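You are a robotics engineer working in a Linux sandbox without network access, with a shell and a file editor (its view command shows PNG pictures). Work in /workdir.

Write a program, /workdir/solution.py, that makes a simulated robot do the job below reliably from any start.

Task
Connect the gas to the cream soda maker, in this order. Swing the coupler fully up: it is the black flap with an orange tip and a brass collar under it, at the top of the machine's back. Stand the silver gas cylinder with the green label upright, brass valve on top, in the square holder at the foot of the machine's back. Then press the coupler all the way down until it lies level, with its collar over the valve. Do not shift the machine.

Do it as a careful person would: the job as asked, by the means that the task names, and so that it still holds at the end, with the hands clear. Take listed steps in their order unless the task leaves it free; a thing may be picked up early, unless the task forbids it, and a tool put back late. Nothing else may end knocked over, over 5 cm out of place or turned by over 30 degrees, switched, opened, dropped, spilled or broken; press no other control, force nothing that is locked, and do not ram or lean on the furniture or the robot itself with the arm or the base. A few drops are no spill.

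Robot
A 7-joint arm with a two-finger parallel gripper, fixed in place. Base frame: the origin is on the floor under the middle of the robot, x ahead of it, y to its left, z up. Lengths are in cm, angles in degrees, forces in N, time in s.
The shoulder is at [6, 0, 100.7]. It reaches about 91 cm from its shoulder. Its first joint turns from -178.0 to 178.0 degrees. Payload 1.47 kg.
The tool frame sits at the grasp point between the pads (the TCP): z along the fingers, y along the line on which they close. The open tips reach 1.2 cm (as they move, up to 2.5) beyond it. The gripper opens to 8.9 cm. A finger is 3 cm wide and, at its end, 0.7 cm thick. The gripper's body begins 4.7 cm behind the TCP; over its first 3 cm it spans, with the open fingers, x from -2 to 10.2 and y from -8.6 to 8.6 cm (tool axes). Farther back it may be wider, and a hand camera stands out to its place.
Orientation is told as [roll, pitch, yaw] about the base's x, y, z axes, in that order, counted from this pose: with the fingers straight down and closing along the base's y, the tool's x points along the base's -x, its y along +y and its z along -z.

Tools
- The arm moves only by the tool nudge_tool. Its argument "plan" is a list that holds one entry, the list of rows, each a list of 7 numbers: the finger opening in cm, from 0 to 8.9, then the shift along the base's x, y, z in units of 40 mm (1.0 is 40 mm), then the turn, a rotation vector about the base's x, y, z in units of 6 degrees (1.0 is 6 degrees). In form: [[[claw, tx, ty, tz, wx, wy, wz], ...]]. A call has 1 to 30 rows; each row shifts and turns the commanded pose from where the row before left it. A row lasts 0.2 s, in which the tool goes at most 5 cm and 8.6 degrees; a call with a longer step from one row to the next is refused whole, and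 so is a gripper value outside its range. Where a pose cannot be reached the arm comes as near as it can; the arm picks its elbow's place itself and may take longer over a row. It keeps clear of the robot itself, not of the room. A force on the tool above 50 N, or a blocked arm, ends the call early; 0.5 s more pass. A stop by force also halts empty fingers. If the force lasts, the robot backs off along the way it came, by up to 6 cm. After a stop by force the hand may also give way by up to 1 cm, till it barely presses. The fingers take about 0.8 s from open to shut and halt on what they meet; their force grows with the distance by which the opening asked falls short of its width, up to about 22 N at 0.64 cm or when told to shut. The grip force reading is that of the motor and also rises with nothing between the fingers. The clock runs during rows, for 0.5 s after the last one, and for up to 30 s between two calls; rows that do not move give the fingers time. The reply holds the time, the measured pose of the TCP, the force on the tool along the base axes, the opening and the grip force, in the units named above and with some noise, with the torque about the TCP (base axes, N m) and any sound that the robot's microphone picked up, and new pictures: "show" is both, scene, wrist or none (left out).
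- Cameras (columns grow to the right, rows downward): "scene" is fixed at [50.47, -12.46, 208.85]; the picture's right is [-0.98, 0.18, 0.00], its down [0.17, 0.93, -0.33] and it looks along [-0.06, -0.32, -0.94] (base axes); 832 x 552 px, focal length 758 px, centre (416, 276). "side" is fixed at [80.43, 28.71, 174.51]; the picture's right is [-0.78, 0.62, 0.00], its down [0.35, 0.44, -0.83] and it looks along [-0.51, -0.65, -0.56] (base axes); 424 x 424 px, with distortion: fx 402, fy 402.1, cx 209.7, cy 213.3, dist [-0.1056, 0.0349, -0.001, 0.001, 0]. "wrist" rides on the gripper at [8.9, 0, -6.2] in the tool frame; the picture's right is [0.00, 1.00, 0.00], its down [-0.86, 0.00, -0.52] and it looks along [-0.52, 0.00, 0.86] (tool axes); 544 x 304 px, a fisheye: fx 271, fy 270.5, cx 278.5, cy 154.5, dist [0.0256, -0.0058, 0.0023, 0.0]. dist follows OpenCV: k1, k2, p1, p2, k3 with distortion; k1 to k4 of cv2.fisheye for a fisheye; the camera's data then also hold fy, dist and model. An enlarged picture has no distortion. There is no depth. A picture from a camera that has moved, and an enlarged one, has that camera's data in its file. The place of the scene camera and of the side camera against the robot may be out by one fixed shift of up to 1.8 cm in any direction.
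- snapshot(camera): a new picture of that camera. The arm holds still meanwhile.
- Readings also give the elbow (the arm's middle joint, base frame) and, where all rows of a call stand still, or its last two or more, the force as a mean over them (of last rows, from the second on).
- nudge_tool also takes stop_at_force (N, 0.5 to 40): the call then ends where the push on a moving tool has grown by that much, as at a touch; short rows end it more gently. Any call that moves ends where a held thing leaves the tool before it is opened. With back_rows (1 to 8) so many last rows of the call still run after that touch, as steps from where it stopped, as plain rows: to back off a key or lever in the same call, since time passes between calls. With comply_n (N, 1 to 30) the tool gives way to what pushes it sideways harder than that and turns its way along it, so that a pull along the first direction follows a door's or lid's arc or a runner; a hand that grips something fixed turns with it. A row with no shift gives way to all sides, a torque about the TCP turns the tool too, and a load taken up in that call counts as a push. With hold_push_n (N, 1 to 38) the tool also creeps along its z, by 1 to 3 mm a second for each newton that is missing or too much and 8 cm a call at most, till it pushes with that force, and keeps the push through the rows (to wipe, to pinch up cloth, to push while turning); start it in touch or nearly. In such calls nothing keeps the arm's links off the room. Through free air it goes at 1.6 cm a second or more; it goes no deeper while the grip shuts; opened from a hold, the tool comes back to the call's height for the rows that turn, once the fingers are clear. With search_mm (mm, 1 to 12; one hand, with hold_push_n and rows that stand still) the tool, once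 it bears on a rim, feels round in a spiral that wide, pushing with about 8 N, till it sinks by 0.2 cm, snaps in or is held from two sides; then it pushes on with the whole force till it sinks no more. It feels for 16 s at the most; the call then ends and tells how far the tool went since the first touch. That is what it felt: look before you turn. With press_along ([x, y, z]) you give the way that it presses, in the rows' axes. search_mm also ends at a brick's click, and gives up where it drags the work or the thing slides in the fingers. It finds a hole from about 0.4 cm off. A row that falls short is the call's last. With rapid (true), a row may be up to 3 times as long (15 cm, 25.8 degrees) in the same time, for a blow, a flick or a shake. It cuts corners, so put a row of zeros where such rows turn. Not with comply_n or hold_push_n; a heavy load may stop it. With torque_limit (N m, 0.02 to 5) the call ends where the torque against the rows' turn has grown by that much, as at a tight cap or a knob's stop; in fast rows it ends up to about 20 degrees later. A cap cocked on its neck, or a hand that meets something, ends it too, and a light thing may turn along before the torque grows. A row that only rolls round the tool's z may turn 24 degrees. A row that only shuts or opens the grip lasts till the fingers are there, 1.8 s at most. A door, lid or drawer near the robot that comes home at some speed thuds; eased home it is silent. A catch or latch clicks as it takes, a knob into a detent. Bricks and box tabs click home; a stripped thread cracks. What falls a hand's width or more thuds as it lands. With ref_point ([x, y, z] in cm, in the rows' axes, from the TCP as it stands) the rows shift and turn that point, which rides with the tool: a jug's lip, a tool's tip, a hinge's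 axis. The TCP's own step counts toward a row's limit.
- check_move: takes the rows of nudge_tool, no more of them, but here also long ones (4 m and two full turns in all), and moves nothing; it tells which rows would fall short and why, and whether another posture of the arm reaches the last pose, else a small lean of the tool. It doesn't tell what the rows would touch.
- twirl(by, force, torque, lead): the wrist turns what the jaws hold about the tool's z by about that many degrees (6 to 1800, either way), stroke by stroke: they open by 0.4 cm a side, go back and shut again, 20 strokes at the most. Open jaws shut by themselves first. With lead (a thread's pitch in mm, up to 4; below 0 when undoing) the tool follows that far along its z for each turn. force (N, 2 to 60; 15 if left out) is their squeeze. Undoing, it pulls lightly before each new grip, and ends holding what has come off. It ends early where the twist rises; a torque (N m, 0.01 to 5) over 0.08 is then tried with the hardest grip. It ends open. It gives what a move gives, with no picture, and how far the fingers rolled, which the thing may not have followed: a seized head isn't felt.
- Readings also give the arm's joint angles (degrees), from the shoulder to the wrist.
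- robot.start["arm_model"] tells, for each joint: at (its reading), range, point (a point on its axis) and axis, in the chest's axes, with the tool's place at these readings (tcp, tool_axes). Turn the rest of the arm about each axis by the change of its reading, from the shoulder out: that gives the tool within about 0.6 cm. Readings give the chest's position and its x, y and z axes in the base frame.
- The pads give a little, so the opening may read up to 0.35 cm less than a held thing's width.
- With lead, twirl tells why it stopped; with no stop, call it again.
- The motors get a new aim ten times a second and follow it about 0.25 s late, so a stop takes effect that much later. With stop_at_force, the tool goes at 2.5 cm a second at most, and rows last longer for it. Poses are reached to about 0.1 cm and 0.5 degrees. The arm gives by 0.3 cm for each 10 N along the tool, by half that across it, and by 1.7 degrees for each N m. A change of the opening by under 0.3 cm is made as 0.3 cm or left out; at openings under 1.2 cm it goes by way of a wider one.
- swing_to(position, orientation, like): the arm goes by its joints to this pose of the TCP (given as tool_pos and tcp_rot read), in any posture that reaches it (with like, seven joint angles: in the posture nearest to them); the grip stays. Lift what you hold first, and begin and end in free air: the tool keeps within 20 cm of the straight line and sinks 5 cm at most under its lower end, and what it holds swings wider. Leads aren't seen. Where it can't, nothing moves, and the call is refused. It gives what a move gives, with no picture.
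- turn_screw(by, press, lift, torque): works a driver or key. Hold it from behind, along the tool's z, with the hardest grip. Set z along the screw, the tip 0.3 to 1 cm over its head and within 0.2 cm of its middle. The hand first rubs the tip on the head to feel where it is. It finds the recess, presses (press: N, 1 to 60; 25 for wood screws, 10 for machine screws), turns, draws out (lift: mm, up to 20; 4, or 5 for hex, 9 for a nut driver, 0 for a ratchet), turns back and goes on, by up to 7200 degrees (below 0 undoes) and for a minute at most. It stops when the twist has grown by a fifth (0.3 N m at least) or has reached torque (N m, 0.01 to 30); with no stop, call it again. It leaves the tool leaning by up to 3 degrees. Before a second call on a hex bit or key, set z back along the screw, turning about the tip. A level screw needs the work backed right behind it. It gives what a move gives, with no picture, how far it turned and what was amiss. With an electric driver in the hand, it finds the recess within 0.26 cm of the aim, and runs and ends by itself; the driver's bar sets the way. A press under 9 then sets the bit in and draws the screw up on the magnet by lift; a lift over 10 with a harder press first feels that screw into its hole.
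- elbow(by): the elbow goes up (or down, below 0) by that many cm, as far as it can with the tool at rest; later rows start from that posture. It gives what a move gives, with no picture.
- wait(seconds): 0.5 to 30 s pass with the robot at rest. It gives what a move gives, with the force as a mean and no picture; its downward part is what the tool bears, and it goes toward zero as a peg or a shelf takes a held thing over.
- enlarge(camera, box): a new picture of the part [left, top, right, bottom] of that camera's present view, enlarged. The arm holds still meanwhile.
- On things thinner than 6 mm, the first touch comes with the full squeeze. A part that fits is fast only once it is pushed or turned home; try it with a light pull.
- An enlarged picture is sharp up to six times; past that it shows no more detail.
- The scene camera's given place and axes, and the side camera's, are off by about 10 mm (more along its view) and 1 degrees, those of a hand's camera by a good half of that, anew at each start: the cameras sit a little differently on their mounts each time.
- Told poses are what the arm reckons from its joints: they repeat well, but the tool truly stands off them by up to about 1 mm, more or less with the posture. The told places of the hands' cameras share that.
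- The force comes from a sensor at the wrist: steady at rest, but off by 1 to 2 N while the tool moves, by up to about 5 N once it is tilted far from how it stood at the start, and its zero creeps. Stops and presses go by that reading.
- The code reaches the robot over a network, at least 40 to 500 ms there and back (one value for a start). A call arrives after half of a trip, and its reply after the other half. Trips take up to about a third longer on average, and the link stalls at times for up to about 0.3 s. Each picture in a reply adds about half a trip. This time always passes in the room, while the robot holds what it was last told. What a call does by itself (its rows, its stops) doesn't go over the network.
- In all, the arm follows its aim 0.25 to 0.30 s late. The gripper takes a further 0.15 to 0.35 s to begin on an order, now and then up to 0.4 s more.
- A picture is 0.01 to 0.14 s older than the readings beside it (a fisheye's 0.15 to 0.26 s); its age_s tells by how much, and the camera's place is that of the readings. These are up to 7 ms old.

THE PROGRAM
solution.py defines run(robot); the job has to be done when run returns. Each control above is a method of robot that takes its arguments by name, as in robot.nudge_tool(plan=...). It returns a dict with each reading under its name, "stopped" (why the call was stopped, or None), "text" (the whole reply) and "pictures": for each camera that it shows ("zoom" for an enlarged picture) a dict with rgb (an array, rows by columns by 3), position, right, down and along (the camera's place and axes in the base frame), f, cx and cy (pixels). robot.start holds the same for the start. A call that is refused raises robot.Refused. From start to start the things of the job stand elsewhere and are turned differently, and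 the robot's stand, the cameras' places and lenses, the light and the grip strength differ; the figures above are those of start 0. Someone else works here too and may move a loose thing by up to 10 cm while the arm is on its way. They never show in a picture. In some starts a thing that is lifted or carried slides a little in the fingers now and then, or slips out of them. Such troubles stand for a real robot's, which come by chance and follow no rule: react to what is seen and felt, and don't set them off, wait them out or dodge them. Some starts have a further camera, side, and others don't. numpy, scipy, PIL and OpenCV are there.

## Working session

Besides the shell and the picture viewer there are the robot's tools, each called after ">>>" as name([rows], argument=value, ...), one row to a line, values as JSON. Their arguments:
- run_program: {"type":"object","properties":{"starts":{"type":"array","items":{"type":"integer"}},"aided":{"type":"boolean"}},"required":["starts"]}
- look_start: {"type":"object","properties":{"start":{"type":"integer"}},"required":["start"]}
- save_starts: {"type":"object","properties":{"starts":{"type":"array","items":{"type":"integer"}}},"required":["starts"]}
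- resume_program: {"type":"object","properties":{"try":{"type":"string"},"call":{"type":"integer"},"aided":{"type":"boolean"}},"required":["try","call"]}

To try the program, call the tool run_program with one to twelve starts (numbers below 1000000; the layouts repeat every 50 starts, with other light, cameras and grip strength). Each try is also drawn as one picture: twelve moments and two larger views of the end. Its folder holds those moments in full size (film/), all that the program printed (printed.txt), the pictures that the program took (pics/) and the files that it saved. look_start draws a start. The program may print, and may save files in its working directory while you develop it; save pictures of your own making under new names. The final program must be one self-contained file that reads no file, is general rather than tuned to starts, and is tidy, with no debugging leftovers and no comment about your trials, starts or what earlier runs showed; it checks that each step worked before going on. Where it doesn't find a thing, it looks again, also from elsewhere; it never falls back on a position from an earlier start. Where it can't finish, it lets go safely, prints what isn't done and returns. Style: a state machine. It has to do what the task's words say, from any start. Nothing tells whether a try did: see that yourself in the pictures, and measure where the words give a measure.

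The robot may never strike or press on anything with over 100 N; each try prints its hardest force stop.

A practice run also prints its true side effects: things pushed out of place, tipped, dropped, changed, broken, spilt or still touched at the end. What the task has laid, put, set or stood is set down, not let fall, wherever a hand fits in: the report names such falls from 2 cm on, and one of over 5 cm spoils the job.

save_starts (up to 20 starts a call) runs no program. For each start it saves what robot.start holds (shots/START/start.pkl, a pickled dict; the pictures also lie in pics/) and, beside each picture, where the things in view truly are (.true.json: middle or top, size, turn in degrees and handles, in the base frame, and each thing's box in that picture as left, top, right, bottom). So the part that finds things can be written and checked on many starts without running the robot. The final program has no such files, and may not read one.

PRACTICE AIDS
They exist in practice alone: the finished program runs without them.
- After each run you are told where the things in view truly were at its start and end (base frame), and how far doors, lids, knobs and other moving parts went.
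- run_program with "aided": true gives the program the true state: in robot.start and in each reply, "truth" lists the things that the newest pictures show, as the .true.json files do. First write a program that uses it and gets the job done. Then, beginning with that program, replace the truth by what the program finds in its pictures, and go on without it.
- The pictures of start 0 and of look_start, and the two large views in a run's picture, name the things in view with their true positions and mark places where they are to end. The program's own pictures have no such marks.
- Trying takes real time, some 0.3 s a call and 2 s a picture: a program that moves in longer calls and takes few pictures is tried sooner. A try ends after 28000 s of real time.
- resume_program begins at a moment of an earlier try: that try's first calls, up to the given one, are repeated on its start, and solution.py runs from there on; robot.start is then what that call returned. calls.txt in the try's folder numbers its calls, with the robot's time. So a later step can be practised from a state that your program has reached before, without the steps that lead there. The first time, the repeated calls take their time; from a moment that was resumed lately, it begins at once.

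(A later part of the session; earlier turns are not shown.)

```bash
            self.commanded = steps[min(first + 30, len(rows))]
            if self.stopped or not self.is_at(self.commanded):
                self.commanded = self.pose
                return False
        return True

    def move(self, poses, speed, **limits):
        if not self.line(poses, speed, **limits):
            raise Setback(f"the hand was held up ({self.stopped or 'it fell short'})")

    def swing(self, joints):
        """Turns the joints evenly to a posture; False if the robot refuses to."""
        pose, = self.kinematics.poses([joints])
        xs, ys, zs = pose.R @ self.FINGERS_DOWN
        yaw, pitch = np.arctan2(ys[0], xs[0]), np.arctan2(-zs[0], np.hypot(xs[0], ys[0]))
        _, cosine, sine = np.cos(yaw) * ys - np.sin(yaw) * xs
        orientation = np.degrees([np.arctan2(-sine, cosine), pitch, yaw])
        try:
            self.read(self.robot.swing_to(position=pose.p.tolist(), like=joints.tolist(),
                                          orientation=orientation.tolist()))
        except self.robot.Refused:
            return False
        if self.stopped or not self.is_at(pose):
            self.commanded = self.pose
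            raise Setback(f"a swing ended early ({self.stopped or 'it fell short'})")
        self.commanded = pose
        return True

    def travel(self, planner, goals):
        """Swings by any clear way to one of the goals; it plans anew where the arm departs."""
        refusals = 0
        for _ in range(6):
            for joints in planner.free_way(self.joints, goals, self.chance, 6.0 * refusals):
                refused = not self.swing(joints)
                if refused or np.abs(self.joints - joints).max() > 10:
                    refusals += refused
                    break
            else:
                return
        raise Setback("the arm does not take the planned way")

    def follow(self, planner, stages):
        """Swings through the stages, keeping the tool close to the line through them."""
        found, _ = chains([Options(self.joints[None], 0.0), *stages])
        if len(found) == 0:
            raise Setback("the arm cannot go on from this posture")
        ahead = found[0, 1:]
        while len(ahead):
            count = planner.stride([self.joints, *ahead])
            if not self.swing(ahead[count - 1]):
                self.move(self.kinematics.poses(ahead[:count]), 6)
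            ahead = ahead[count:]


'''
open('src/c_arm.py','w').write(s)

s=open('src/d_vision.py').read()
s=s.replace('''        hidden = [balls_hide(self.picture.blockers, self.eye, points)]
        hidden += [screen.hides(self.eye, points) for screen in screens]
''','''        hidden = [screen.hides(self.eye, points) for screen in (self.picture.blockers, *screens)]
''')
s=s.replace('''def brass_on_grey(view, feet, axes, screens):
    """For each placing of the cylinder, how clearly a yellow valve on a grey cone shows (0 to 1)."""''','''def brass_on_grey(view, feet, axes):
    """For each placing of the cylinder, how clearly a yellow valve on a grey cone shows."""''')
s=s.replace('''    return np.prod(np.clip(marks, 0, 1), 0) * view.sees(valve.mean(1), screens)''','''    return np.prod(np.clip(marks, 0, 1), 0)''')
s=s.replace('''    colour = sum(brass_on_grey(view, feet, axes, [machine]) for view in views)''','''    colour = sum(brass_on_grey(view, feet, axes) * view.sees(feet + VALVE_MIDDLE * axes, [machine])
                 for view in views)''')
a=s.index('def fit_cylinder(')
s=s[:a]+'''def shift(direction):
    return np.r_[direction, 0, 0, 0]


def spin(axis):
    return np.r_[0, 0, 0, axis]


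def displaced(cylinder, pivot, move):
    """The cylinder after a move: a shift, and a turn about the pivot, as six numbers."""
    return cylinder.placed(Pose(pivot + move[:3], turn(move[3:])) @ Pose(-pivot))


def find_machine(view):
    """The machine with its coupler down, to within the camera's own error, or None."""

    def scene(state):
        machine = Machine([*state[:4], COUPLER_SHUT])
        return [(View(view.picture, spin(state[4:])), machine.outline(view.eye), [machine])]

    for guess in spot_machine(view):
        result = fit(scene, [*guess.state[:4], 0, 0, 0], [3, 3, 1, 8, 1, 1, 1], COARSE)
        if result.shares[0] > 0.6:
            return Machine([*result.state[:2], TABLE_HEIGHT, result.state[3], COUPLER_SHUT])
    return None


def track_body(views, machine, others):
    """The machine where it stands now, or None if it does not show."""

    def placed(state):
        return Machine([*state[:2], machine.state[2], state[2], machine.angle])

    def scene(state):
        trial = placed(state)
        return [(view, trial.body_outline(view.eye), [trial, *others]) for view in views]

    known = machine.state[[0, 1, 3]]
    for spread, reaches, span in (((0.5, 0.5, 1), FINE, 0.0), ((5, 5, 8), COARSE + FINE, 10.0)):
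        result = fit(scene, known, spread, reaches, span)
        if result.shares.max() > 0.6:
            moved = (np.abs(result.state - known) > (0.4, 0.4, 1.5)).any()
            return placed(result.state) if moved else machine
    return None


def track_coupler(views, machine, others):
    """The machine with its coupler's present angle, or None if the coupler does not show."""

    def scene(state):
        trial = machine.with_angle(state[0])
        return [(view, trial.coupler_outline(view.eye), [trial, *others]) for view in views]

    angles, scores = np.arange(COUPLER_SHUT, COUPLER_OPEN + 1, 2.0), 0.0
    for view, trials in zip(views, zip(*(scene([angle]) for angle in angles))):
        shown = [edges.shown & view.sees(edges.points, screens) for _, edges, screens in trials]
        edges = Edges.stack([edges for _, edges, _ in trials])
        scores = scores + view.agreement(edges, np.array(shown), 0.15)
    result = fit(scene, [angles[scores.argmax()]], [5], FINE[2:])
    return machine.with_angle(result.state[0]) if result.shares.max() > 0.45 else None


def evidence(view, cylinder, share, screens):
    """How well one view bears out the cylinder, from 0 to 1; None if it shows too little of it."""
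    edges = cylinder.outline(view.eye)
    shown = edges.shown & view.sees(edges.points, screens)
    if shown.sum() < 20:
        return None
    marks, colour = [share, view.agreement(edges, shown, 0.15)], 1.0
    if view.sees(np.array([cylinder.at(NECK), cylinder.at(LENGTH)]), screens).all():
        top = dot(edges.points - cylinder.foot, cylinder.axis) > SHOULDER - 0.5
        marks.append(view.agreement(edges, shown & top, 0.15))
        colour = brass_on_grey(view, cylinder.foot[None], cylinder.axis[None])[0]
    return np.mean(marks) * min(colour + 0.4, 1.0)


def confirm_cylinder(views, machine, guess, span=0.0):
    """The cylinder near a guess, resting as the guess does; None if it does not show there."""
    freedoms = np.array([shift(2 * X), shift(2 * Y), spin(8 * Z * guess.lies)])

    def placed(state):
        return displaced(guess, guess.at(20), state @ freedoms)

    def scene(state):
        return [(view, placed(state).outline(view.eye), [machine]) for view in views]

    result = fit(scene, np.zeros(3), np.ones(3), FINE, span)
    found = placed(result.state)
    scores = [evidence(view, found, share, [machine]) for view, share in zip(views, result.shares)]
    scores = [score for score in scores if score is not None]
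    return found if scores and max(scores) + np.mean(scores) > 0.8 else None


def find_cylinder(views, machine):
    """The cylinder, standing or lying anywhere near the machine, or None."""
    for lying in (False, True):
        for guess in spot_cylinder(views, machine, lying):
            found = confirm_cylinder(views, machine, guess)
            if found:
                return found
    return None


def measure_slide(view, tool, hold):
    """How the held cylinder has slid and tipped away from a hold, in the tool frame, or None."""
    freedoms = np.array([shift(-hold.axis), spin(Y), shift(np.cross(hold.axis, Y)), shift(Y)])

    def placed(state):
        return displaced(hold, np.zeros(3), state @ freedoms).placed(tool)

    def scene(state):
        return [(view, placed(state).outline(view.eye), [])]

    states = grid(np.arange(-1.5, 7, 0.2), np.arange(-12, 8, 1.0), [0], [0])
    trials = [placed(state) for state in states]
    edges = CYLINDER.outline(view.eye, np.array([trial.foot for trial in trials]),
                             np.array([trial.axis for trial in trials]))
    scores = view.agreement(edges, edges.shown & view.sees(edges.points, []), 0.3)
    result = fit(scene, states[scores.argmax()], [1, 2, 0.15, 0.15], FINE[:4])
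    return result.state @ freedoms if result.shares[0] > 0.5 else None


class Eyes:
    """Takes pictures, and knows by how much each camera sits off its told place."""

    HAND_BOX = [110, 0, 450, 304]

    def __init__(self, robot, arm):
        self.robot, self.arm = robot, arm
        self.boxes = {camera: [0, 0, *picture["rgb"].shape[1::-1]]
                      for camera, picture in robot.start["pictures"].items()}
        self.boxes["wrist"] = self.HAND_BOX
        self.fixed = [camera for camera in self.boxes if camera != "wrist"]
        self.mounts = {camera: np.zeros(6) for camera in self.boxes}

    def take(self, camera):
        arm = self.arm
        data = self.robot.enlarge(camera=camera, box=self.boxes[camera])["pictures"]["zoom"]
        blockers = fingers(arm.opening).placed(arm.pose) + MAST
        if camera == "wrist":
            return Picture(camera, data, arm.pose.R, blockers)
        links = link_centres(arm.kinematics.forward(arm.joints[None])[2])[0]
        blockers += HAND.placed(arm.pose) + Balls(np.insert(links, 3, LINK_RADIUS, axis=1))
        return Picture(camera, data, np.eye(3), blockers)

    def look(self, *cameras):
        return [View(self.take(camera), self.mounts[camera]) for camera in cameras or self.boxes]

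    def calibrate(self, pictures, guess, others):
        """Fits the machine and every camera's mount together, and gives the machine."""
        cameras = list(self.boxes)

        def mounts(state):
            return dict(zip(cameras, state[5:].reshape(-1, 6)))

        def scene(state):
            machine = Machine(state[:5])
            views = [View(picture, mounts(state)[picture.camera]) for picture in pictures]
            return [(view, machine.outline(view.eye), [machine, *others]) for view in views]

        spread = [3, 3, 0.5, 2, 1]
        for camera in cameras:
            spread += [0.7] * 6 if camera == "wrist" else [1.5] * 3 + [1.0] * 3
        result = fit(scene, np.r_[guess.state, np.zeros(6 * len(cameras))], spread, FINE, span=4.0)
        close = np.array([picture.camera == "wrist" for picture in pictures])
        if np.sum(result.shares[close] > 0.55) < 3:
            raise Setback("the hand camera's pictures do not agree on the machine")
        self.mounts = mounts(result.state)
        return Machine(result.state[:5])


'''
s=s.replace('''Match = namedtuple("Match", "index pixels normals reach shown")
Fit = namedtuple("Fit", "state error shares")
''','''Match = namedtuple("Match", "index pixels normals reach shown")
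Fit = namedtuple("Fit", "state shares")

# How far from an outline its edges are sought, in each round of a fit.
COARSE = (1.5, 1.2, 1.0, 0.8, 0.6, 0.4, 0.3, 0.3)
FINE = (0.8, 0.6, 0.4, 0.3, 0.2, 0.15, 0.15)
''')
s=s.replace("Fit(state, np.sqrt(np.diag(np.linalg.inv(stiffness))), shares)","Fit(state, shares)")
s=s.replace("Gives the state, its error, and the share","Gives the state, and the share")
open('src/d_vision.py','w').write(s)
EOF
cat > src/e_job.py <<'EOF'
# ------------------------------------------------------------------------------------------------
# Poses and routes, in the machine frame
# ------------------------------------------------------------------------------------------------

# Places of the cylinder's foot: its seat, and the way in over the holder's rim from the side.
SEAT = np.array([0, 0.1, HOLDER_FLOOR])
OVER_SEAT = SEAT + (HOLDER_RIM + 3 - HOLDER_FLOOR) * Z
BESIDE_HOLDER = np.array([-14.5, 1.2, 0])
WAY_IN = (BESIDE_HOLDER + OVER_SEAT[2] * Z, OVER_SEAT + 1.1 * Y, OVER_SEAT)
CARRY_HEIGHT = 3.5

# Headings of the fingers: anywhere, in the holder (clear of the column), and at the coupler.
ANY_HEADINGS = range(-130, 71, 10)
SEAT_HEADINGS = (-72, -81, -90, -100)
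PUSH_HEADINGS = (-15, -3, 9)

# Stops on the way to a grip, as distances behind it and above it.
SIDE_APPROACH = ((9, 20), (9, 11), (8, 4), (4, 1.5), (0, 0))
SEAT_APPROACH = ((12, 4), (5, 0), (0, 0))
TOP_APPROACH = ((28, 0), (16, 0), (7, 0), (0, 0))

# Places for the hand camera, with the rolls to choose from, and what it looks at from there.
SURVEY_TARGET = (0, -5, 21)
SURVEY_STOPS = ((((-33, 8, 44), (-32, -4, 44)), (165, -165)),
                (((-22, 16, 48), (-27, 0, 48), (-25, -14, 48)), (85, -85)),
                (((-25, -12, 52), (-16, 19, 52)), (0,)))
VANTAGES = (((-30, 0, 58), (-10, -16, 12)), ((-22, -24, 60), (-12, -2, 12)),
            ((-14, 14, 60), (-12, -12, 12)), ((-12, -12, 66), (4, -4, 12)))


def viewpoint(place, target, roll=0.0):
    """The tool pose that puts the hand camera at a place, looking at a target."""
    line = unit(np.subtract(target, place))
    axes = aim(heading_of(line), tilt_of(line) - 90, roll) @ turn(Y, 31)
    return Pose(place - axes @ HAND_CAMERA, axes)


def pusher(angle, radius, heading):
    """The tool pose with the shut fingertips at a polar place about the coupler's hinge."""
    return Pose(HINGE + turn(X, angle) @ [0.6, radius, 0], aim(heading, 8)).backed(2.5)


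def lifting_arc(coupler_angle):
    """Polar places that bring the fingertips under the coupler's tip and nearly to its stop."""
    angles = (*np.arange(min(coupler_angle - 16, 88), 99, 6), 99)
    return [(angle, np.interp(angle, (0, 45), (10.8, 11.2))) for angle in angles]


def hold_at(height, dip):
    """The cylinder in the tool frame when it is gripped at a height, the fingers dipped."""
    return Cylinder([0.4, 0, -height]).placed(Pose(np.zeros(3), aim(0, dip)).inverse())


SIDE_HOLD, BALANCED_HOLD = hold_at(17, 15), hold_at(13.5, 5)


def holding(hold, foot, heading, lean=0.0):
    """The tool pose that puts the held cylinder's foot at a place, upright or leaning forward."""
    axes = aim(heading, lean + np.degrees(np.arctan2(-hold.axis[2], hold.axis[0])))
    return Pose(foot - axes @ hold.foot, axes)


def approach(grip, stops):
    return [grip.backed(back).shifted(up * Z) for back, up in stops]


def room_beside_machine(feet):
    return PLATE.distance(feet * [1, 1, 0] + Z) - RADIUS


def carry_route(start):
    """Places for the foot on a low way round the machine and up beside the holder."""
    start, lane = start * [1, 1, 0], BESIDE_HOLDER[0]
    front, back = PLATE.low[1] - 7, PLATE.high[1] + 7
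    for corners in ([], [(lane, front)], [(lane, back)], [(start[0], front), (lane, front)],
                    [(start[0], back), (lane, back)], [(lane, start[1])]):
        places = [start, *((x, y, 0) for x, y in corners), BESIDE_HOLDER]
        low = [Pose(place + CARRY_HEIGHT * Z) for place in places]
        room = room_beside_machine(np.array([pose.p for pose in subdivide(low, 1.0, 1.0)]))
        if room.min() > min(room[0] - 0.3, 3.0):
            return [pose.p for pose in subdivide([*low, Pose(WAY_IN[0])], 3.0, 1.0)]
    raise Setback("there is no way round the machine from where the cylinder stands")


# ------------------------------------------------------------------------------------------------
# The job, as a state machine
# ------------------------------------------------------------------------------------------------

class State(Enum):
    """Each state is handled by the method of Job that bears its name."""

    LOCATE = auto()
    SURVEY = auto()
    ASSESS = auto()
    LOOK_AROUND = auto()
    LIFT_COUPLER = auto()
    STAND_UP = auto()
    PICK_UP = auto()
    CARRY = auto()
    REGRIP = auto()
    SET_IN = auto()
    PRESS_COUPLER = auto()
    RECOVER = auto()
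    FINISH = auto()


class Job:
    """Does the job; ASSESS looks at what each step has achieved and picks the next one."""

    MOST_VISITS = {State.ASSESS: 30, State.RECOVER: 12, State.LOOK_AROUND: 10, State.LOCATE: 10,
                   State.PICK_UP: 8, State.SET_IN: 8}
    UP_FROM, LEVEL_BELOW = COUPLER_OPEN - 2.5, 0.4
    RELEASED = 7.7

    def __init__(self, robot):
        self.robot, self.arm = robot, Arm(robot)
        self.eyes = Eyes(robot, self.arm)
        self.visits, self.headings_tried = Counter(), Counter()
        self.machine = self.first_seen = None
        self.cylinder = None      # where it rests, while that is known
        self.hold = None          # the cylinder in the tool frame, while it is held
        self.first_hold = self.first_reading = None
        self.route = []           # the arm's options at each stage of the carry
        self.aim_off = np.zeros(3)
        self.was_up = self.seated = self.connected = False
        self.presses = 0

    def run(self):
        state = State.LOCATE
        while state is not State.FINISH:
            self.visits[state] += 1
            if self.visits[state] > self.MOST_VISITS.get(state, 5):
                break
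            try:
                state = getattr(self, state.name.lower())()
            except (Setback, self.robot.Refused) as setback:
                print(f"Setback in {state.name}: {setback}")
                state = State.RECOVER
        self.finish()

    # The states

    def locate(self):
        """Finds the machine, and if it can the cylinder, from afar."""
        self.machine = self.cylinder = None
        for camera in (*self.eyes.fixed, "wrist"):
            view, = self.eyes.look(camera)
            self.machine = find_machine(view)
            if self.machine:
                self.cylinder = find_cylinder([view], self.machine)
                return State.SURVEY
        return State.LOOK_AROUND

    def survey(self):
        """Pictures the machine with the hand camera at several rolls, to fix it and the cameras."""
        pictures = []
        self.rise()
        for places, rolls in SURVEY_STOPS:
            self.go_to_any([self.machine.frame @ viewpoint(place, SURVEY_TARGET, roll)
                            for place in places for roll in rolls])
            pictures += map(self.eyes.take, ["wrist"] if pictures else self.eyes.boxes)
        self.go_beside(lifting_arc(COUPLER_SHUT))
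        pictures += map(self.eyes.take, self.eyes.boxes)
        self.machine = self.first_seen = self.eyes.calibrate(pictures, self.machine, self.loose())
        return State.ASSESS

    def assess(self):
        """Sees how the machine, the coupler and the cylinder stand, and picks the next step."""
        views = self.eyes.look()
        machine = track_body(views, self.machine, self.loose())
        machine = machine and track_coupler(views, machine, self.loose())
        if machine is None:
            return State.LOOK_AROUND
        self.machine = machine
        is_up = machine.angle > self.UP_FROM
        self.was_up |= is_up
        self.cylinder = self.in_holder(views) if self.was_up else None
        if self.cylinder and self.seated:
            self.connected = self.presses > 0 and machine.angle < self.LEVEL_BELOW
            if self.connected:
                return State.FINISH
            if self.presses < 2:
                return State.PRESS_COUPLER
            self.seated = False
        if self.cylinder:
            return State.REGRIP if is_up else State.LIFT_COUPLER
        self.cylinder = find_cylinder(views, machine)
        if self.cylinder is None and self.was_up:
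            return State.LOOK_AROUND
        self.seated = False
        if not is_up:
            return State.LIFT_COUPLER
        return State.STAND_UP if self.cylinder.lies else State.PICK_UP

    def look_around(self):
        """Takes the hand camera to the next vantage, which also uncovers what the arm hid."""
        count = self.visits[State.LOOK_AROUND] - 1
        if self.machine:
            frame, (place, target) = self.machine.frame, VANTAGES[count % len(VANTAGES)]
        else:
            bearing = (0, 45, -45, 90, -90)[count % 5]
            frame = Pose(self.arm.kinematics.shoulder * [1, 1, 0], turn(Z, bearing))
            place, target = (35, 0, TABLE_HEIGHT + 65), (62, 0, TABLE_HEIGHT + 20)
        self.rise()
        self.go_to_any([frame @ viewpoint(place, target, roll) for roll in (0, 45, -45, 90, -90)])
        return State.ASSESS if self.first_seen else State.LOCATE

    def lift_coupler(self):
        """Swings the coupler up with the fingertips under its tip, and eases it onto its stop."""
        arm = self.arm
        arm.set_fingers(0)
        arc = self.go_beside(lifting_arc(self.machine.angle))
        self.check_machine()
        at_stop, off = (self.machine.frame @ pusher(angle, 11.2, self.heading())
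                        for angle in (104, 96))
        arm.move(arc[:1], 5, stop_at_force=6)
        arm.move(arc[1:], 4)
        arm.line([at_stop], 1, stop_at_force=3)
        arm.move([off], 4)
        self.withdraw()
        return State.ASSESS

    def stand_up(self):
        """Takes a lying cylinder by its middle from above and stands it beside the machine."""
        arm, frame = self.arm, self.machine.frame

        def grip(cylinder):
            return holding(BALANCED_HOLD, cylinder.foot, heading_of(cylinder.axis), lean=90)

        arm.set_fingers(WIDE_OPEN)
        above = approach(grip(self.cylinder), TOP_APPROACH)
        arm.travel(self.planner(), onward(self.near_planner(WIDE_OPEN).along(above)))
        self.take(grip, TOP_APPROACH, BALANCED_HOLD)
        arm.move([arm.commanded.shifted(18 * Z)], 8)
        planner, spot = self.near_planner(2 * RADIUS), BESIDE_HOLDER + (-2, -6, 0)
        ways_down = ([frame @ holding(self.hold, spot + up * Z, heading) for up in (8, 0)]
                     for heading in ANY_HEADINGS)
        arm.travel(self.planner(), either(onward(planner.along(way)) for way in ways_down))
        self.put_down()
        return State.ASSESS

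    def pick_up(self):
        """Grips the standing cylinder from a side that lets the arm go on to the holder."""
        arm, frame = self.arm, self.machine.frame
        foot = frame.into(self.cylinder.foot)
        arm.set_fingers(WIDE_OPEN)
        self.route = self.plan_carry(foot)
        lifted, planner = onward(self.route), self.near_planner(WIDE_OPEN)
        goals = []
        for heading in ANY_HEADINGS:
            stops = approach(frame @ holding(SIDE_HOLD, foot, heading), SIDE_APPROACH)
            surcharge = 60 * self.headings_tried[heading]
            goals.append(onward([*planner.along(stops), lifted], surcharge))
        arm.travel(self.planner(), either(goals))
        self.headings_tried[round(self.heading())] += 1
        self.take(self.side_grip(), SIDE_APPROACH, SIDE_HOLD)
        return State.CARRY

    def carry(self):
        """Brings the cylinder low round the machine, up beside the holder and over its rim."""
        self.arm.follow(self.planner(), self.route)
        self.check_machine()
        self.check_hold()
        self.arm.move([self.carrying(foot) for foot in WAY_IN], 7)
        return State.SET_IN

    def regrip(self):
        """Lifts a cylinder that is in the holder but was not set down well there."""
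        arm, frame = self.arm, self.machine.frame
        arm.set_fingers(self.RELEASED)
        planner, foot = self.near_planner(), frame.into(self.cylinder.foot)
        ways_in = (approach(frame @ holding(SIDE_HOLD, foot, heading), SEAT_APPROACH)
                   for heading in SEAT_HEADINGS[1:])
        arm.travel(self.planner(), either(onward(planner.along(way)) for way in ways_in))
        self.take(self.side_grip(), SEAT_APPROACH, SIDE_HOLD)
        return State.SET_IN

    def set_in(self):
        """Lowers the cylinder until the holder's floor bears it, and lets go."""
        arm, frame = self.arm, self.machine.frame
        self.check_hold()
        over_seat = self.carrying(SEAT * [1, 1, 0] + self.aim_off + self.foot()[2] * Z)
        arm.move([over_seat], 3)
        hanging = arm.torque
        self.lower(HOLDER_FLOOR)
        if self.foot()[2] > HOLDER_RIM - 4:
            toward_rim = np.cross(Z, arm.torque - hanging) @ frame.R
            self.aim_off -= 0.6 * unit(toward_rim)
            arm.move([arm.commanded.shifted(2 * Z)], 4)
            return State.SET_IN
        self.let_go()
        self.seated, self.presses = True, 0
        return State.ASSESS

    def press_coupler(self):
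        """Swings the coupler down with the fingertips behind its tip, then presses it home."""
        arm = self.arm
        arm.set_fingers(0)
        angles = np.linspace(max(self.machine.angle + 25, 28), 22, 20)
        arc = self.go_beside([(angle, 10.2) for angle in angles])
        self.check_machine()
        arm.move(arc[:1], 5, stop_at_force=6)
        arm.move(arc[1:], 4)
        arm.line([arc[-1].shifted(-5.5 * Z)], 1.2, stop_at_force=(22, 40)[self.presses])
        self.presses += 1
        arm.move([arc[-1]], 5)
        self.withdraw()
        return State.ASSESS

    def recover(self):
        """Frees the hand after a setback, so that the job can be taken up again."""
        self.clear_hand()
        return State.ASSESS if self.first_seen else State.LOCATE

    def finish(self):
        """Lets go safely if the job is not complete, and tells what is left."""
        if self.connected:
            shifted = norm(self.machine.frame.p - self.first_seen.frame.p)
            print(f"Done: the gas is connected; the machine is {shifted:.1f} cm from where it was.")
            return
        try:
            self.clear_hand()
        except (Setback, self.robot.Refused) as setback:
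            print(f"The hand could not be cleared: {setback}")
        steps = {"swinging the coupler up": self.was_up,
                 "standing the cylinder in the holder": self.seated,
                 "pressing the coupler home": False}
        print("Not done: " + "; ".join(step for step, done in steps.items() if not done) + ".")

    # Looking

    def loose(self):
        """The cylinder as an obstacle, if its place is known."""
        if self.hold:
            return [self.hold.placed(self.arm.pose).balls()]
        return [self.cylinder.balls()] if self.cylinder else []

    def heading(self):
        """The heading of the fingers in the machine frame."""
        return heading_of(self.arm.commanded.R[:, 2] @ self.machine.frame.R)

    def foot(self):
        """The held cylinder's foot in the machine frame."""
        return self.machine.frame.into(self.arm.commanded.out(self.hold.foot))

    def in_holder(self, views):
        """The cylinder, if it stands upright in the holder."""
        seat = self.machine.frame.out(SEAT)
        found = confirm_cylinder(views, self.machine, Cylinder(seat))
        return found if found and np.abs(self.machine.frame.into(found.foot)).max() < 2.1 else None

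    def check_machine(self):
        """Makes sure that the machine has not been moved since the next move was planned."""
        if track_body(self.eyes.look(), self.machine, self.loose()) is not self.machine:
            raise Setback("the machine does not show where it was")

    def check_grip(self):
        if abs(self.arm.opening - 2 * RADIUS) > 0.5:
            raise Setback("the cylinder is not in the fingers")

    def read_hold(self):
        reading = measure_slide(*self.eyes.look("wrist"), self.arm.pose, self.first_hold)
        self.arm.settle()
        self.check_grip()
        if reading is None:
            raise Setback("the cylinder does not show in the fingers")
        return reading

    def check_hold(self):
        """Takes account of how the cylinder has slid or tipped since it was gripped."""
        move = (self.read_hold() - self.first_reading) * [1, 0, 1, 1, 1, 1]
        self.hold = displaced(self.first_hold, np.zeros(3), move)
        if norm(move[:3]) > 4.5 or norm(move[3:]) > 8:
            raise Setback("the cylinder has slid too far in the fingers")

    # Planning

    def planner(self):
        """Plans free ways; they stay high while something stands at an unknown place."""
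        hand = HAND + fingers(self.arm.opening)
        if self.hold:
            return Planner(self.arm.kinematics, [self.machine], hand + self.hold.balls())
        obstacles = [self.machine, *self.loose()] if self.machine else []
        return Planner(self.arm.kinematics, obstacles, hand, 22 if self.cylinder else 38)

    def near_planner(self, opening=None):
        """Plans ways to and with the cylinder; without an opening the fingers may touch things."""
        hand = HAND + fingers(opening) if opening else HAND
        return Planner(self.arm.kinematics, [self.machine], hand)

    def plan_carry(self, start):
        """The arm's options at each stage from where the cylinder stands into its seat."""
        frame, planner = self.machine.frame, self.near_planner(2 * RADIUS)
        stages = [planner.among([frame @ holding(SIDE_HOLD, foot, h) for h in ANY_HEADINGS])
                  for foot in carry_route(start)]
        ways_in = ([frame @ holding(SIDE_HOLD, foot, heading) for foot in (*WAY_IN, SEAT)]
                   for heading in SEAT_HEADINGS)
        last = either(onward(self.near_planner().along(way)) for way in ways_in)
        turns_on_the_spot = 4
        return stages[:1] * turns_on_the_spot + stages + stages[-1:] * turns_on_the_spot + [last]

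    def side_grip(self):
        """A rule that gives the grip pose for a standing cylinder, at the present heading."""
        heading = heading_of(self.arm.commanded.R[:, 2])
        return lambda cylinder: holding(SIDE_HOLD, cylinder.foot, heading)

    def carrying(self, foot):
        """The pose that holds the cylinder upright at a place, at the present heading."""
        return self.machine.frame @ holding(self.hold, foot, self.heading())

    # Moving

    def go_to_any(self, poses):
        planner = self.planner()
        self.arm.travel(planner, planner.among(poses))

    def go_beside(self, places):
        """Goes to the side of the first polar place, and gives the poses through all of them."""
        frame, planner = self.machine.frame, self.near_planner()

        def arc(heading):
            return [frame @ pusher(angle, radius, heading) for angle, radius in places]

        if self.cylinder is None:
            self.rise()
        ways = ([poses[0].backed(12), *poses] for poses in map(arc, PUSH_HEADINGS))
        self.arm.travel(self.planner(), either(onward(planner.along(way)) for way in ways))
        return arc(self.heading())

    def go_while_clear(self, corners):
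        """Goes straight through the corners for as long as the hand's body keeps clear."""
        arm = self.arm
        planner = Planner(arm.kinematics, [self.machine] if self.machine else [], HAND)
        needed = min(planner.hand_gap(arm.commanded), 2.0) - 0.3
        steps = subdivide([arm.commanded, *corners], 1.5, 3.0)[1:]
        arm.line(list(itertools.takewhile(lambda pose: planner.hand_gap(pose) > needed, steps)), 8)

    def rise(self):
        """Lifts the hand above the height of the cylinder."""
        pose = self.arm.commanded
        if pose.p[2] < TABLE_HEIGHT + 39:
            self.go_while_clear([pose.shifted((TABLE_HEIGHT + 40 - pose.p[2]) * Z)])

    def withdraw(self):
        self.go_while_clear(approach(self.arm.commanded, SEAT_APPROACH[1::-1]))

    def take(self, grip, stops, hold):
        """Closes in on the cylinder, looking anew at each stop, then grips it and lifts it."""
        arm = self.arm
        for stop in stops[1:]:
            views = self.eyes.look("wrist")
            self.cylinder = confirm_cylinder(views, self.machine, self.cylinder, span=1.0)
            if self.cylinder is None:
                raise Setback("the cylinder is no longer where it was")
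            arm.move(approach(grip(self.cylinder), [stop]), 5)
        unloaded = arm.force[2]
        self.cylinder, self.hold, self.first_hold = None, hold, hold
        arm.set_fingers(0)
        self.check_grip()
        if hold is SIDE_HOLD:
            self.first_reading = self.read_hold()
        arm.move([arm.commanded.shifted(CARRY_HEIGHT * Z)], 5)
        self.check_grip()
        if unloaded - arm.force[2] < 4:
            raise Setback("the cylinder did not come up with the hand")

    def lower(self, floor):
        """Lowers the held cylinder until something bears it; a stop above the floor is tried again."""
        arm = self.arm
        goal = arm.commanded.shifted((floor - 2 - self.foot()[2]) * Z)
        for _ in range(6):
            before = self.foot()[2]
            if arm.line([goal], 2.5, stop_at_force=4):
                raise Setback("nothing bears the cylinder")
            if arm.opening < 1:
                raise Setback("the cylinder slipped out of the fingers")
            if self.foot()[2] < floor + 0.6 or self.foot()[2] > before - 0.6:
                return
        raise Setback("the cylinder does not go down freely")

    def let_go(self):
        self.cylinder, self.hold = self.hold.placed(self.arm.pose), None
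        self.arm.set_fingers(self.RELEASED)
        self.withdraw()

    def put_down(self):
        """Stands the held cylinder on the table, clear of the machine, and lets go."""
        foot = self.foot()
        if room_beside_machine(foot) < 0:
            over = [foot * [1, 1, 0] + max(foot[2], OVER_SEAT[2]) * Z, WAY_IN[0]]
            self.arm.move([self.carrying(place) for place in over], 5)
        self.lower(0.0)
        self.let_go()

    def clear_hand(self):
        """Puts down whatever is still in the fingers, and draws the hand back."""
        self.arm.settle()
        if self.hold and self.arm.opening > 1:
            self.put_down()
        else:
            self.hold = None
            self.withdraw()


def run(robot):
    Job(robot).run()
EOF
cat > dbg.py <<'EOF'


# ---- development harness ----
import pickle, time, traceback, sys, io
np.set_printoptions(precision=2, suppress=True, linewidth=200)
LOG = dict(pics=[], truth={}, job=None, state=None)
HOOK = dict(no_side=False)
def _rel(p):
    m = LOG['job'].machine
    return m.frame.into(p) if m else p
class Spy:
    def __init__(s, robot):
        s.robot = robot; s.start = dict(robot.start); s.Refused = robot.Refused; s.n = 0; s.see(robot.start)
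        if HOOK['no_side']: s.start['pictures'] = {k: v for k, v in s.start['pictures'].items() if k != 'side'}
    def see(s, r):
        for x in r.get('truth') or []: LOG['truth'][x['name']] = x
    def __getattr__(s, name):
        def call(**kw):
            try: r = getattr(s.robot, name)(**kw)
            except s.Refused as e:
                print('   REFUSED', name, e, np.round(kw.get('like', []))); raise
            s.n += 1; s.see(r); j = LOG['job']; a = j.arm
            if name == 'enlarge':
                LOG['pics'].append(dict(camera=kw['camera'], data=r['pictures']['zoom'], p=a.pose.p, R=a.pose.R, joints=a.joints, opening=a.opening, state=LOG['state'], truth=r.get('truth'), n=s.n,
                    mounts=dict(j.eyes.mounts), machine=j.machine.state if j.machine else None, cyl=(j.cylinder.foot, j.cylinder.axis) if j.cylinder else None))
                c = [x for x in r.get('truth') or [] if x['name'] == 'spare gas cylinder']
                print(f'   #{s.n} pic {len(LOG["pics"])-1}', kw['camera'], *(('true cyl', _rel(np.array(c[0]['centre'])), 'tilt', c[0]['tilt'], 'in hand', a.pose.into(c[0]['centre'])) if c else ()))
            elif 'tool_pos' in r:
                q = np.array(r['joint angles'])
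                extra = f"off-like {np.abs(q-kw['like']).max():.0f} {np.round(kw['like']) if np.abs(q-kw['like']).max()>5 else ''}" if 'like' in kw else f"rows {len(kw['plan'][0])}" if 'plan' in kw else ''
                pl = Planner(a.kinematics, [j.machine] * bool(j.machine) + ([j.cylinder.balls()] if j.cylinder else []), HAND); pp, RR, pts = a.kinematics.forward(q[None])
                g = pl.arm_gaps(Pose(pp[0], RR[0]).out(HAND.centres), pts)[0]
                print(f"   #{s.n} {name[:5]} t={r['time_s']:.1f}", _rel(np.array(r['tool_pos'])), q.round().astype(int), 'gap %.1f' % g, 'F', np.array(r['force']).round(1), 'T', np.array(r['torque']), 'w', r['width'], extra, (r.get('stopped') or '')[:70], r.get('heard') or '')
            return r
        return call
def _wrap_state(name):
    f = getattr(Job, name)
    def g(self):
        LOG['state'] = name; print('==', name); t = time.process_time()
        r = f(self)
        print('   ->', r, 'machine', self.machine.state if self.machine else None, 'cyl', (self.cylinder.foot, _rel(self.cylinder.foot), self.cylinder.axis) if self.cylinder else None, 'cpu %.1f' % (time.process_time() - t))
        return r
    setattr(Job, name, g)
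for _s in State: _wrap_state(_s.name.lower())
_fit = fit
def fit(scene, *a, **k):
    r = _fit(scene, *a, **k)
    print('      fit', scene.__qualname__.replace('.<locals>.scene', ''), r.state, 'shares', r.shares)
    return r
_evidence = evidence
def evidence(view, cylinder, share, screens):
    r = _evidence(view, cylinder, share, screens)
    print('        evidence', view.picture.camera, _rel(cylinder.foot), 'lies' * cylinder.lies, r if r is None else round(float(r), 2))
    return r
def run(robot):
    out = sys.stdout; buf = sys.stdout = io.StringIO()
    job = LOG['job'] = Job(Spy(robot))
    try: job.run()
    except Exception: print(traceback.format_exc())
    finally:
        sys.stdout = out; open('full.txt', 'w').write(buf.getvalue())
        print('\n'.join(l for l in buf.getvalue().split('\n') if l and not l.startswith('   ') and not l.startswith('=='))[-900:])
        print(' '.join(l[3:] for l in buf.getvalue().split('\n') if l.startswith('==')))
        for x in LOG['pics']: x['data'] = {**x['data'], 'rgb': cv2.imencode('.png', x['data']['rgb'])[1]}
        pickle.dump(dict(pics=LOG['pics'], start={k: v for k, v in robot.start.items() if k != 'pictures'}), open('log.pkl', 'wb'))
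EOF
python - <<'EOF'
s=open('/workdir/dev/lg.py').read()
s=s.replace("bl=placed_balls(pose,finger_balls(x['opening']))","bl=fingers(x['opening']).placed(pose)+MAST")
s=s.replace("bl=np.vstack([bl,placed_balls(pose,HAND_BALLS),np.insert(link_centres(K.forward(x['joints'][None])[2])[0],3,LINK_RADIUS,1)])","bl=bl+HAND.placed(pose)+Balls(np.insert(link_centres(K.forward(x['joints'][None])[2])[0],3,LINK_RADIUS,1))")
open('/workdir/dev/lg.py','w').write(s)
EOF
bash build.sh; cat > t6.py <<'EOF'
from lg import *
import sol,time
_f=sol.fit
def f(*a,**k):
    r=_f(*a,**k); print('     ',r.state,r.shares); return r
sol.fit=f
for run,ks in (('015_start1',(16,18,20,22,25,27)),('015_start5',None)):
    P=getlog(run)
    for k in ks or [i for i,x in enumerate(P) if x['camera']=='wrist' and x['opening']<6.5 and x['opening']>5]:
        x=P[k]; v=View(x['pic'],x['mounts']['wrist']); c=[t for t in x['truth'] if t['name']=='spare gas cylinder'][0]
        d=x['pose'].into(c['centre'])-SIDE_HOLD.at(15); t=time.time()
        r=measure_slide(v,x['pose'],SIDE_HOLD); print(run,k,'true',d,'est',r,'%.1f s'%(time.time()-t))
print('approach evidence')
_e=sol.evidence
for run in ('015_start1','015_start16','015_start19','015_start3','015_start5'):
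    P=getlog(run); sol.fit=_f
    for k,x in list(enumerate(P))[6:20]:
        c=[t for t in x['truth'] or [] if t['name']=='spare gas cylinder']
        if not c or x['camera']!='wrist' or x['opening']<8: continue
        v=View(x['pic'],x['mounts']['wrist']); m=Machine(x['machine']); out=[]
        def e(*a):
            r=_e(*a); out.append(-1 if r is None else r); return r
        sol.evidence=e; foot=np.array(c[0]['centre'])-15*Z; foot[2]=m.state[2]
        for off in ((0,0),(3,0),(0,4),(-3,0),(0,-4),(7,7),(-7,7),(7,-7)):
            g=confirm_cylinder([v],m,Cylinder(foot+[*off,0]),1.0)
            if g and norm(g.foot-foot)<0.6: out[-1]+=10
        print(run,k,x['pose'].into(foot+17*Z).round(0),np.array(out))
EOF
python t6.py
```

```text
      [-0.09  2.01  0.08 -0.03] [0.66]
015_start1 16 true [-0.01 -0.16 -0.09] est [ 0.11 -0.03  0.05  0.    2.01  0.  ] 0.1 s
      [-0.07  0.7   0.04  0.05] [0.76]
015_start1 18 true [-0.03 -0.07 -0.1 ] est [0.08 0.05 0.02 0.   0.7  0.  ] 0.1 s
      [-0.08  1.33  0.06  0.03] [0.64]
015_start1 20 true [-0.03 -0.07 -0.02] est [0.09 0.03 0.04 0.   1.33 0.  ] 0.1 s
      [0.51 0.28 0.04 0.13] [0.8]
015_start1 22 true [-0.59  0.08  0.18] est [-0.49  0.13  0.18  0.    0.28  0.  ] 0.1 s
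      [0.46 0.49 0.01 0.13] [0.76]
015_start1 25 true [-0.51  0.08  0.12] est [-0.44  0.13  0.13  0.    0.49  0.  ] 0.1 s
      [ 0.5   0.37 -0.04  0.09] [0.84]
015_start1 27 true [-0.57  0.02  0.08] est [-0.5   0.09  0.09  0.    0.37  0.  ] 0.1 s
      [-0.18  1.2  -0.    0.03] [0.71]
015_start5 18 true [0.19 0.04 0.05] est [ 0.18  0.03 -0.05  0.    1.2   0.  ] 0.1 s
      [-0.14  1.73 -0.01  0.01] [0.81]
015_start5 20 true [ 0.17 -0.01  0.02] est [ 0.13  0.01 -0.05  0.    1.73  0.  ] 0.1 s
approach evidence
015_start1 10 [-29.  20.  24.] [10.7   0.1  -1.    0.14  0.17 -1.   -1.    0.1 ]
015_start1 12 [-19.   0.  14.] [10.52  0.11  0.05  0.11  0.04  0.09  0.11  0.06]
015_start1 13 [-11.  -0.  12.] [10.73  0.14  0.07  0.09  0.06  0.17  0.5   0.05]
015_start1 14 [-4. -0.  9.] [10.78  0.28  0.16  0.1   0.08  0.04  0.48  0.12]
015_start1 15 [-1. -0.  5.] [10.79  0.42  0.23  0.35  0.16  0.16 -1.    0.35]
015_start1 16 [ 0. -0.  0.] [10.66  0.39  0.65 -1.    0.09 -1.   -1.    0.2 ]
015_start16 10 [-31.  28.  11.] [-1 -1 -1 -1 -1 -1 -1 -1]
015_start16 12 [-19.  -0.  15.] [10.54  0.05  0.09  0.02  0.1   0.04  0.02  0.08]
015_start16 13 [-11.  -0.  12.] [10.75  0.05  0.05  0.07  0.05  0.07  0.05  0.07]
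015_start16 14 [-4. -0.  9.] [10.76  0.11  0.09  0.05  0.05  0.25  0.05  0.03]
015_start16 15 [-1. -0.  5.] [10.77  0.45  0.27  0.05  0.22  0.32  0.12 -1.  ]
015_start16 17 [-23.  -0.  11.] [10.68  0.05  0.06  0.1   0.09  0.07  0.05 -0.03]
015_start16 19 [-19.  -0.  15.] [10.56  0.05  0.17  0.02  0.09  0.03  0.    0.09]
015_start19 10 [-31.  22.  11.] [-1.   -1.   -1.   -1.   -1.    0.19 -1.    0.03]
015_start19 12 [-19.  -0.  14.] [10.57  0.05  0.07  0.07  0.06  0.22  0.08  0.04]
015_start19 13 [-10.  -0.  12.] [10.76  0.09  0.04  0.11  0.05  0.18  0.11  0.05]
015_start19 14 [-4. -0.  9.] [10.74  0.07  0.3   0.09  0.07  0.05  0.22  0.09]
015_start19 15 [-1. -0.  5.] [10.75  0.24  0.23  0.24  0.4  -1.   -1.    0.26]
015_start19 17 [-23.  -0.  11.] [10.73  0.05  0.11  0.07  0.06  0.21 -1.    0.02]
015_start19 19 [-19.  -0.  14.] [10.57  0.05  0.07  0.08  0.18  0.21  0.09  0.04]
015_start3 10 [-32.   8.   0.] [-1.   -1.   -1.   -1.   -1.    0.07 -1.   -1.  ]
015_start3 12 [-19.  -0.  15.] [10.61  0.37  0.1   0.09  0.03  0.16  0.07  0.04]
015_start3 13 [-10.   0.  12.] [10.76 10.76  0.03  0.25  0.05  0.08  0.16  0.09]
015_start3 14 [-4.  0. 10.] [10.71 10.7   0.04  0.22  0.09  0.2  -0.01  0.09]
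015_start3 15 [-1.  0.  5.] [10.76 10.76  0.08  0.22  0.1   0.27 -1.    0.11]
015_start3 17 [-23.   0.  11.] [10.7   0.07  0.13  0.15  0.06  0.11 -1.    0.05]
015_start3 19 [-19.   0.  15.] [10.6   0.36  0.1   0.09  0.04  0.07  0.11  0.04]
015_start5 10 [-32.  28.   1.] [-1 -1 -1 -1 -1 -1 -1 -1]
015_start5 12 [-19.  -0.  14.] [10.59  0.31  0.06  0.06  0.02  0.07  0.12  0.05]
015_start5 13 [-10.  -0.  12.] [10.76 10.75  0.05 10.76  0.06  0.05  0.05  0.06]
015_start5 14 [-4. -0. 10.] [10.74 10.74  0.05 10.74  0.07  0.04  0.03  0.14]
015_start5 15 [-1.  0.  5.] [10.76  0.47  0.21  0.27  0.21  0.21 -1.    0.33]
015_start5 16 [0. 0. 0.] [10.72  0.39  0.13  0.25  0.33  0.11 -1.    0.22]
```

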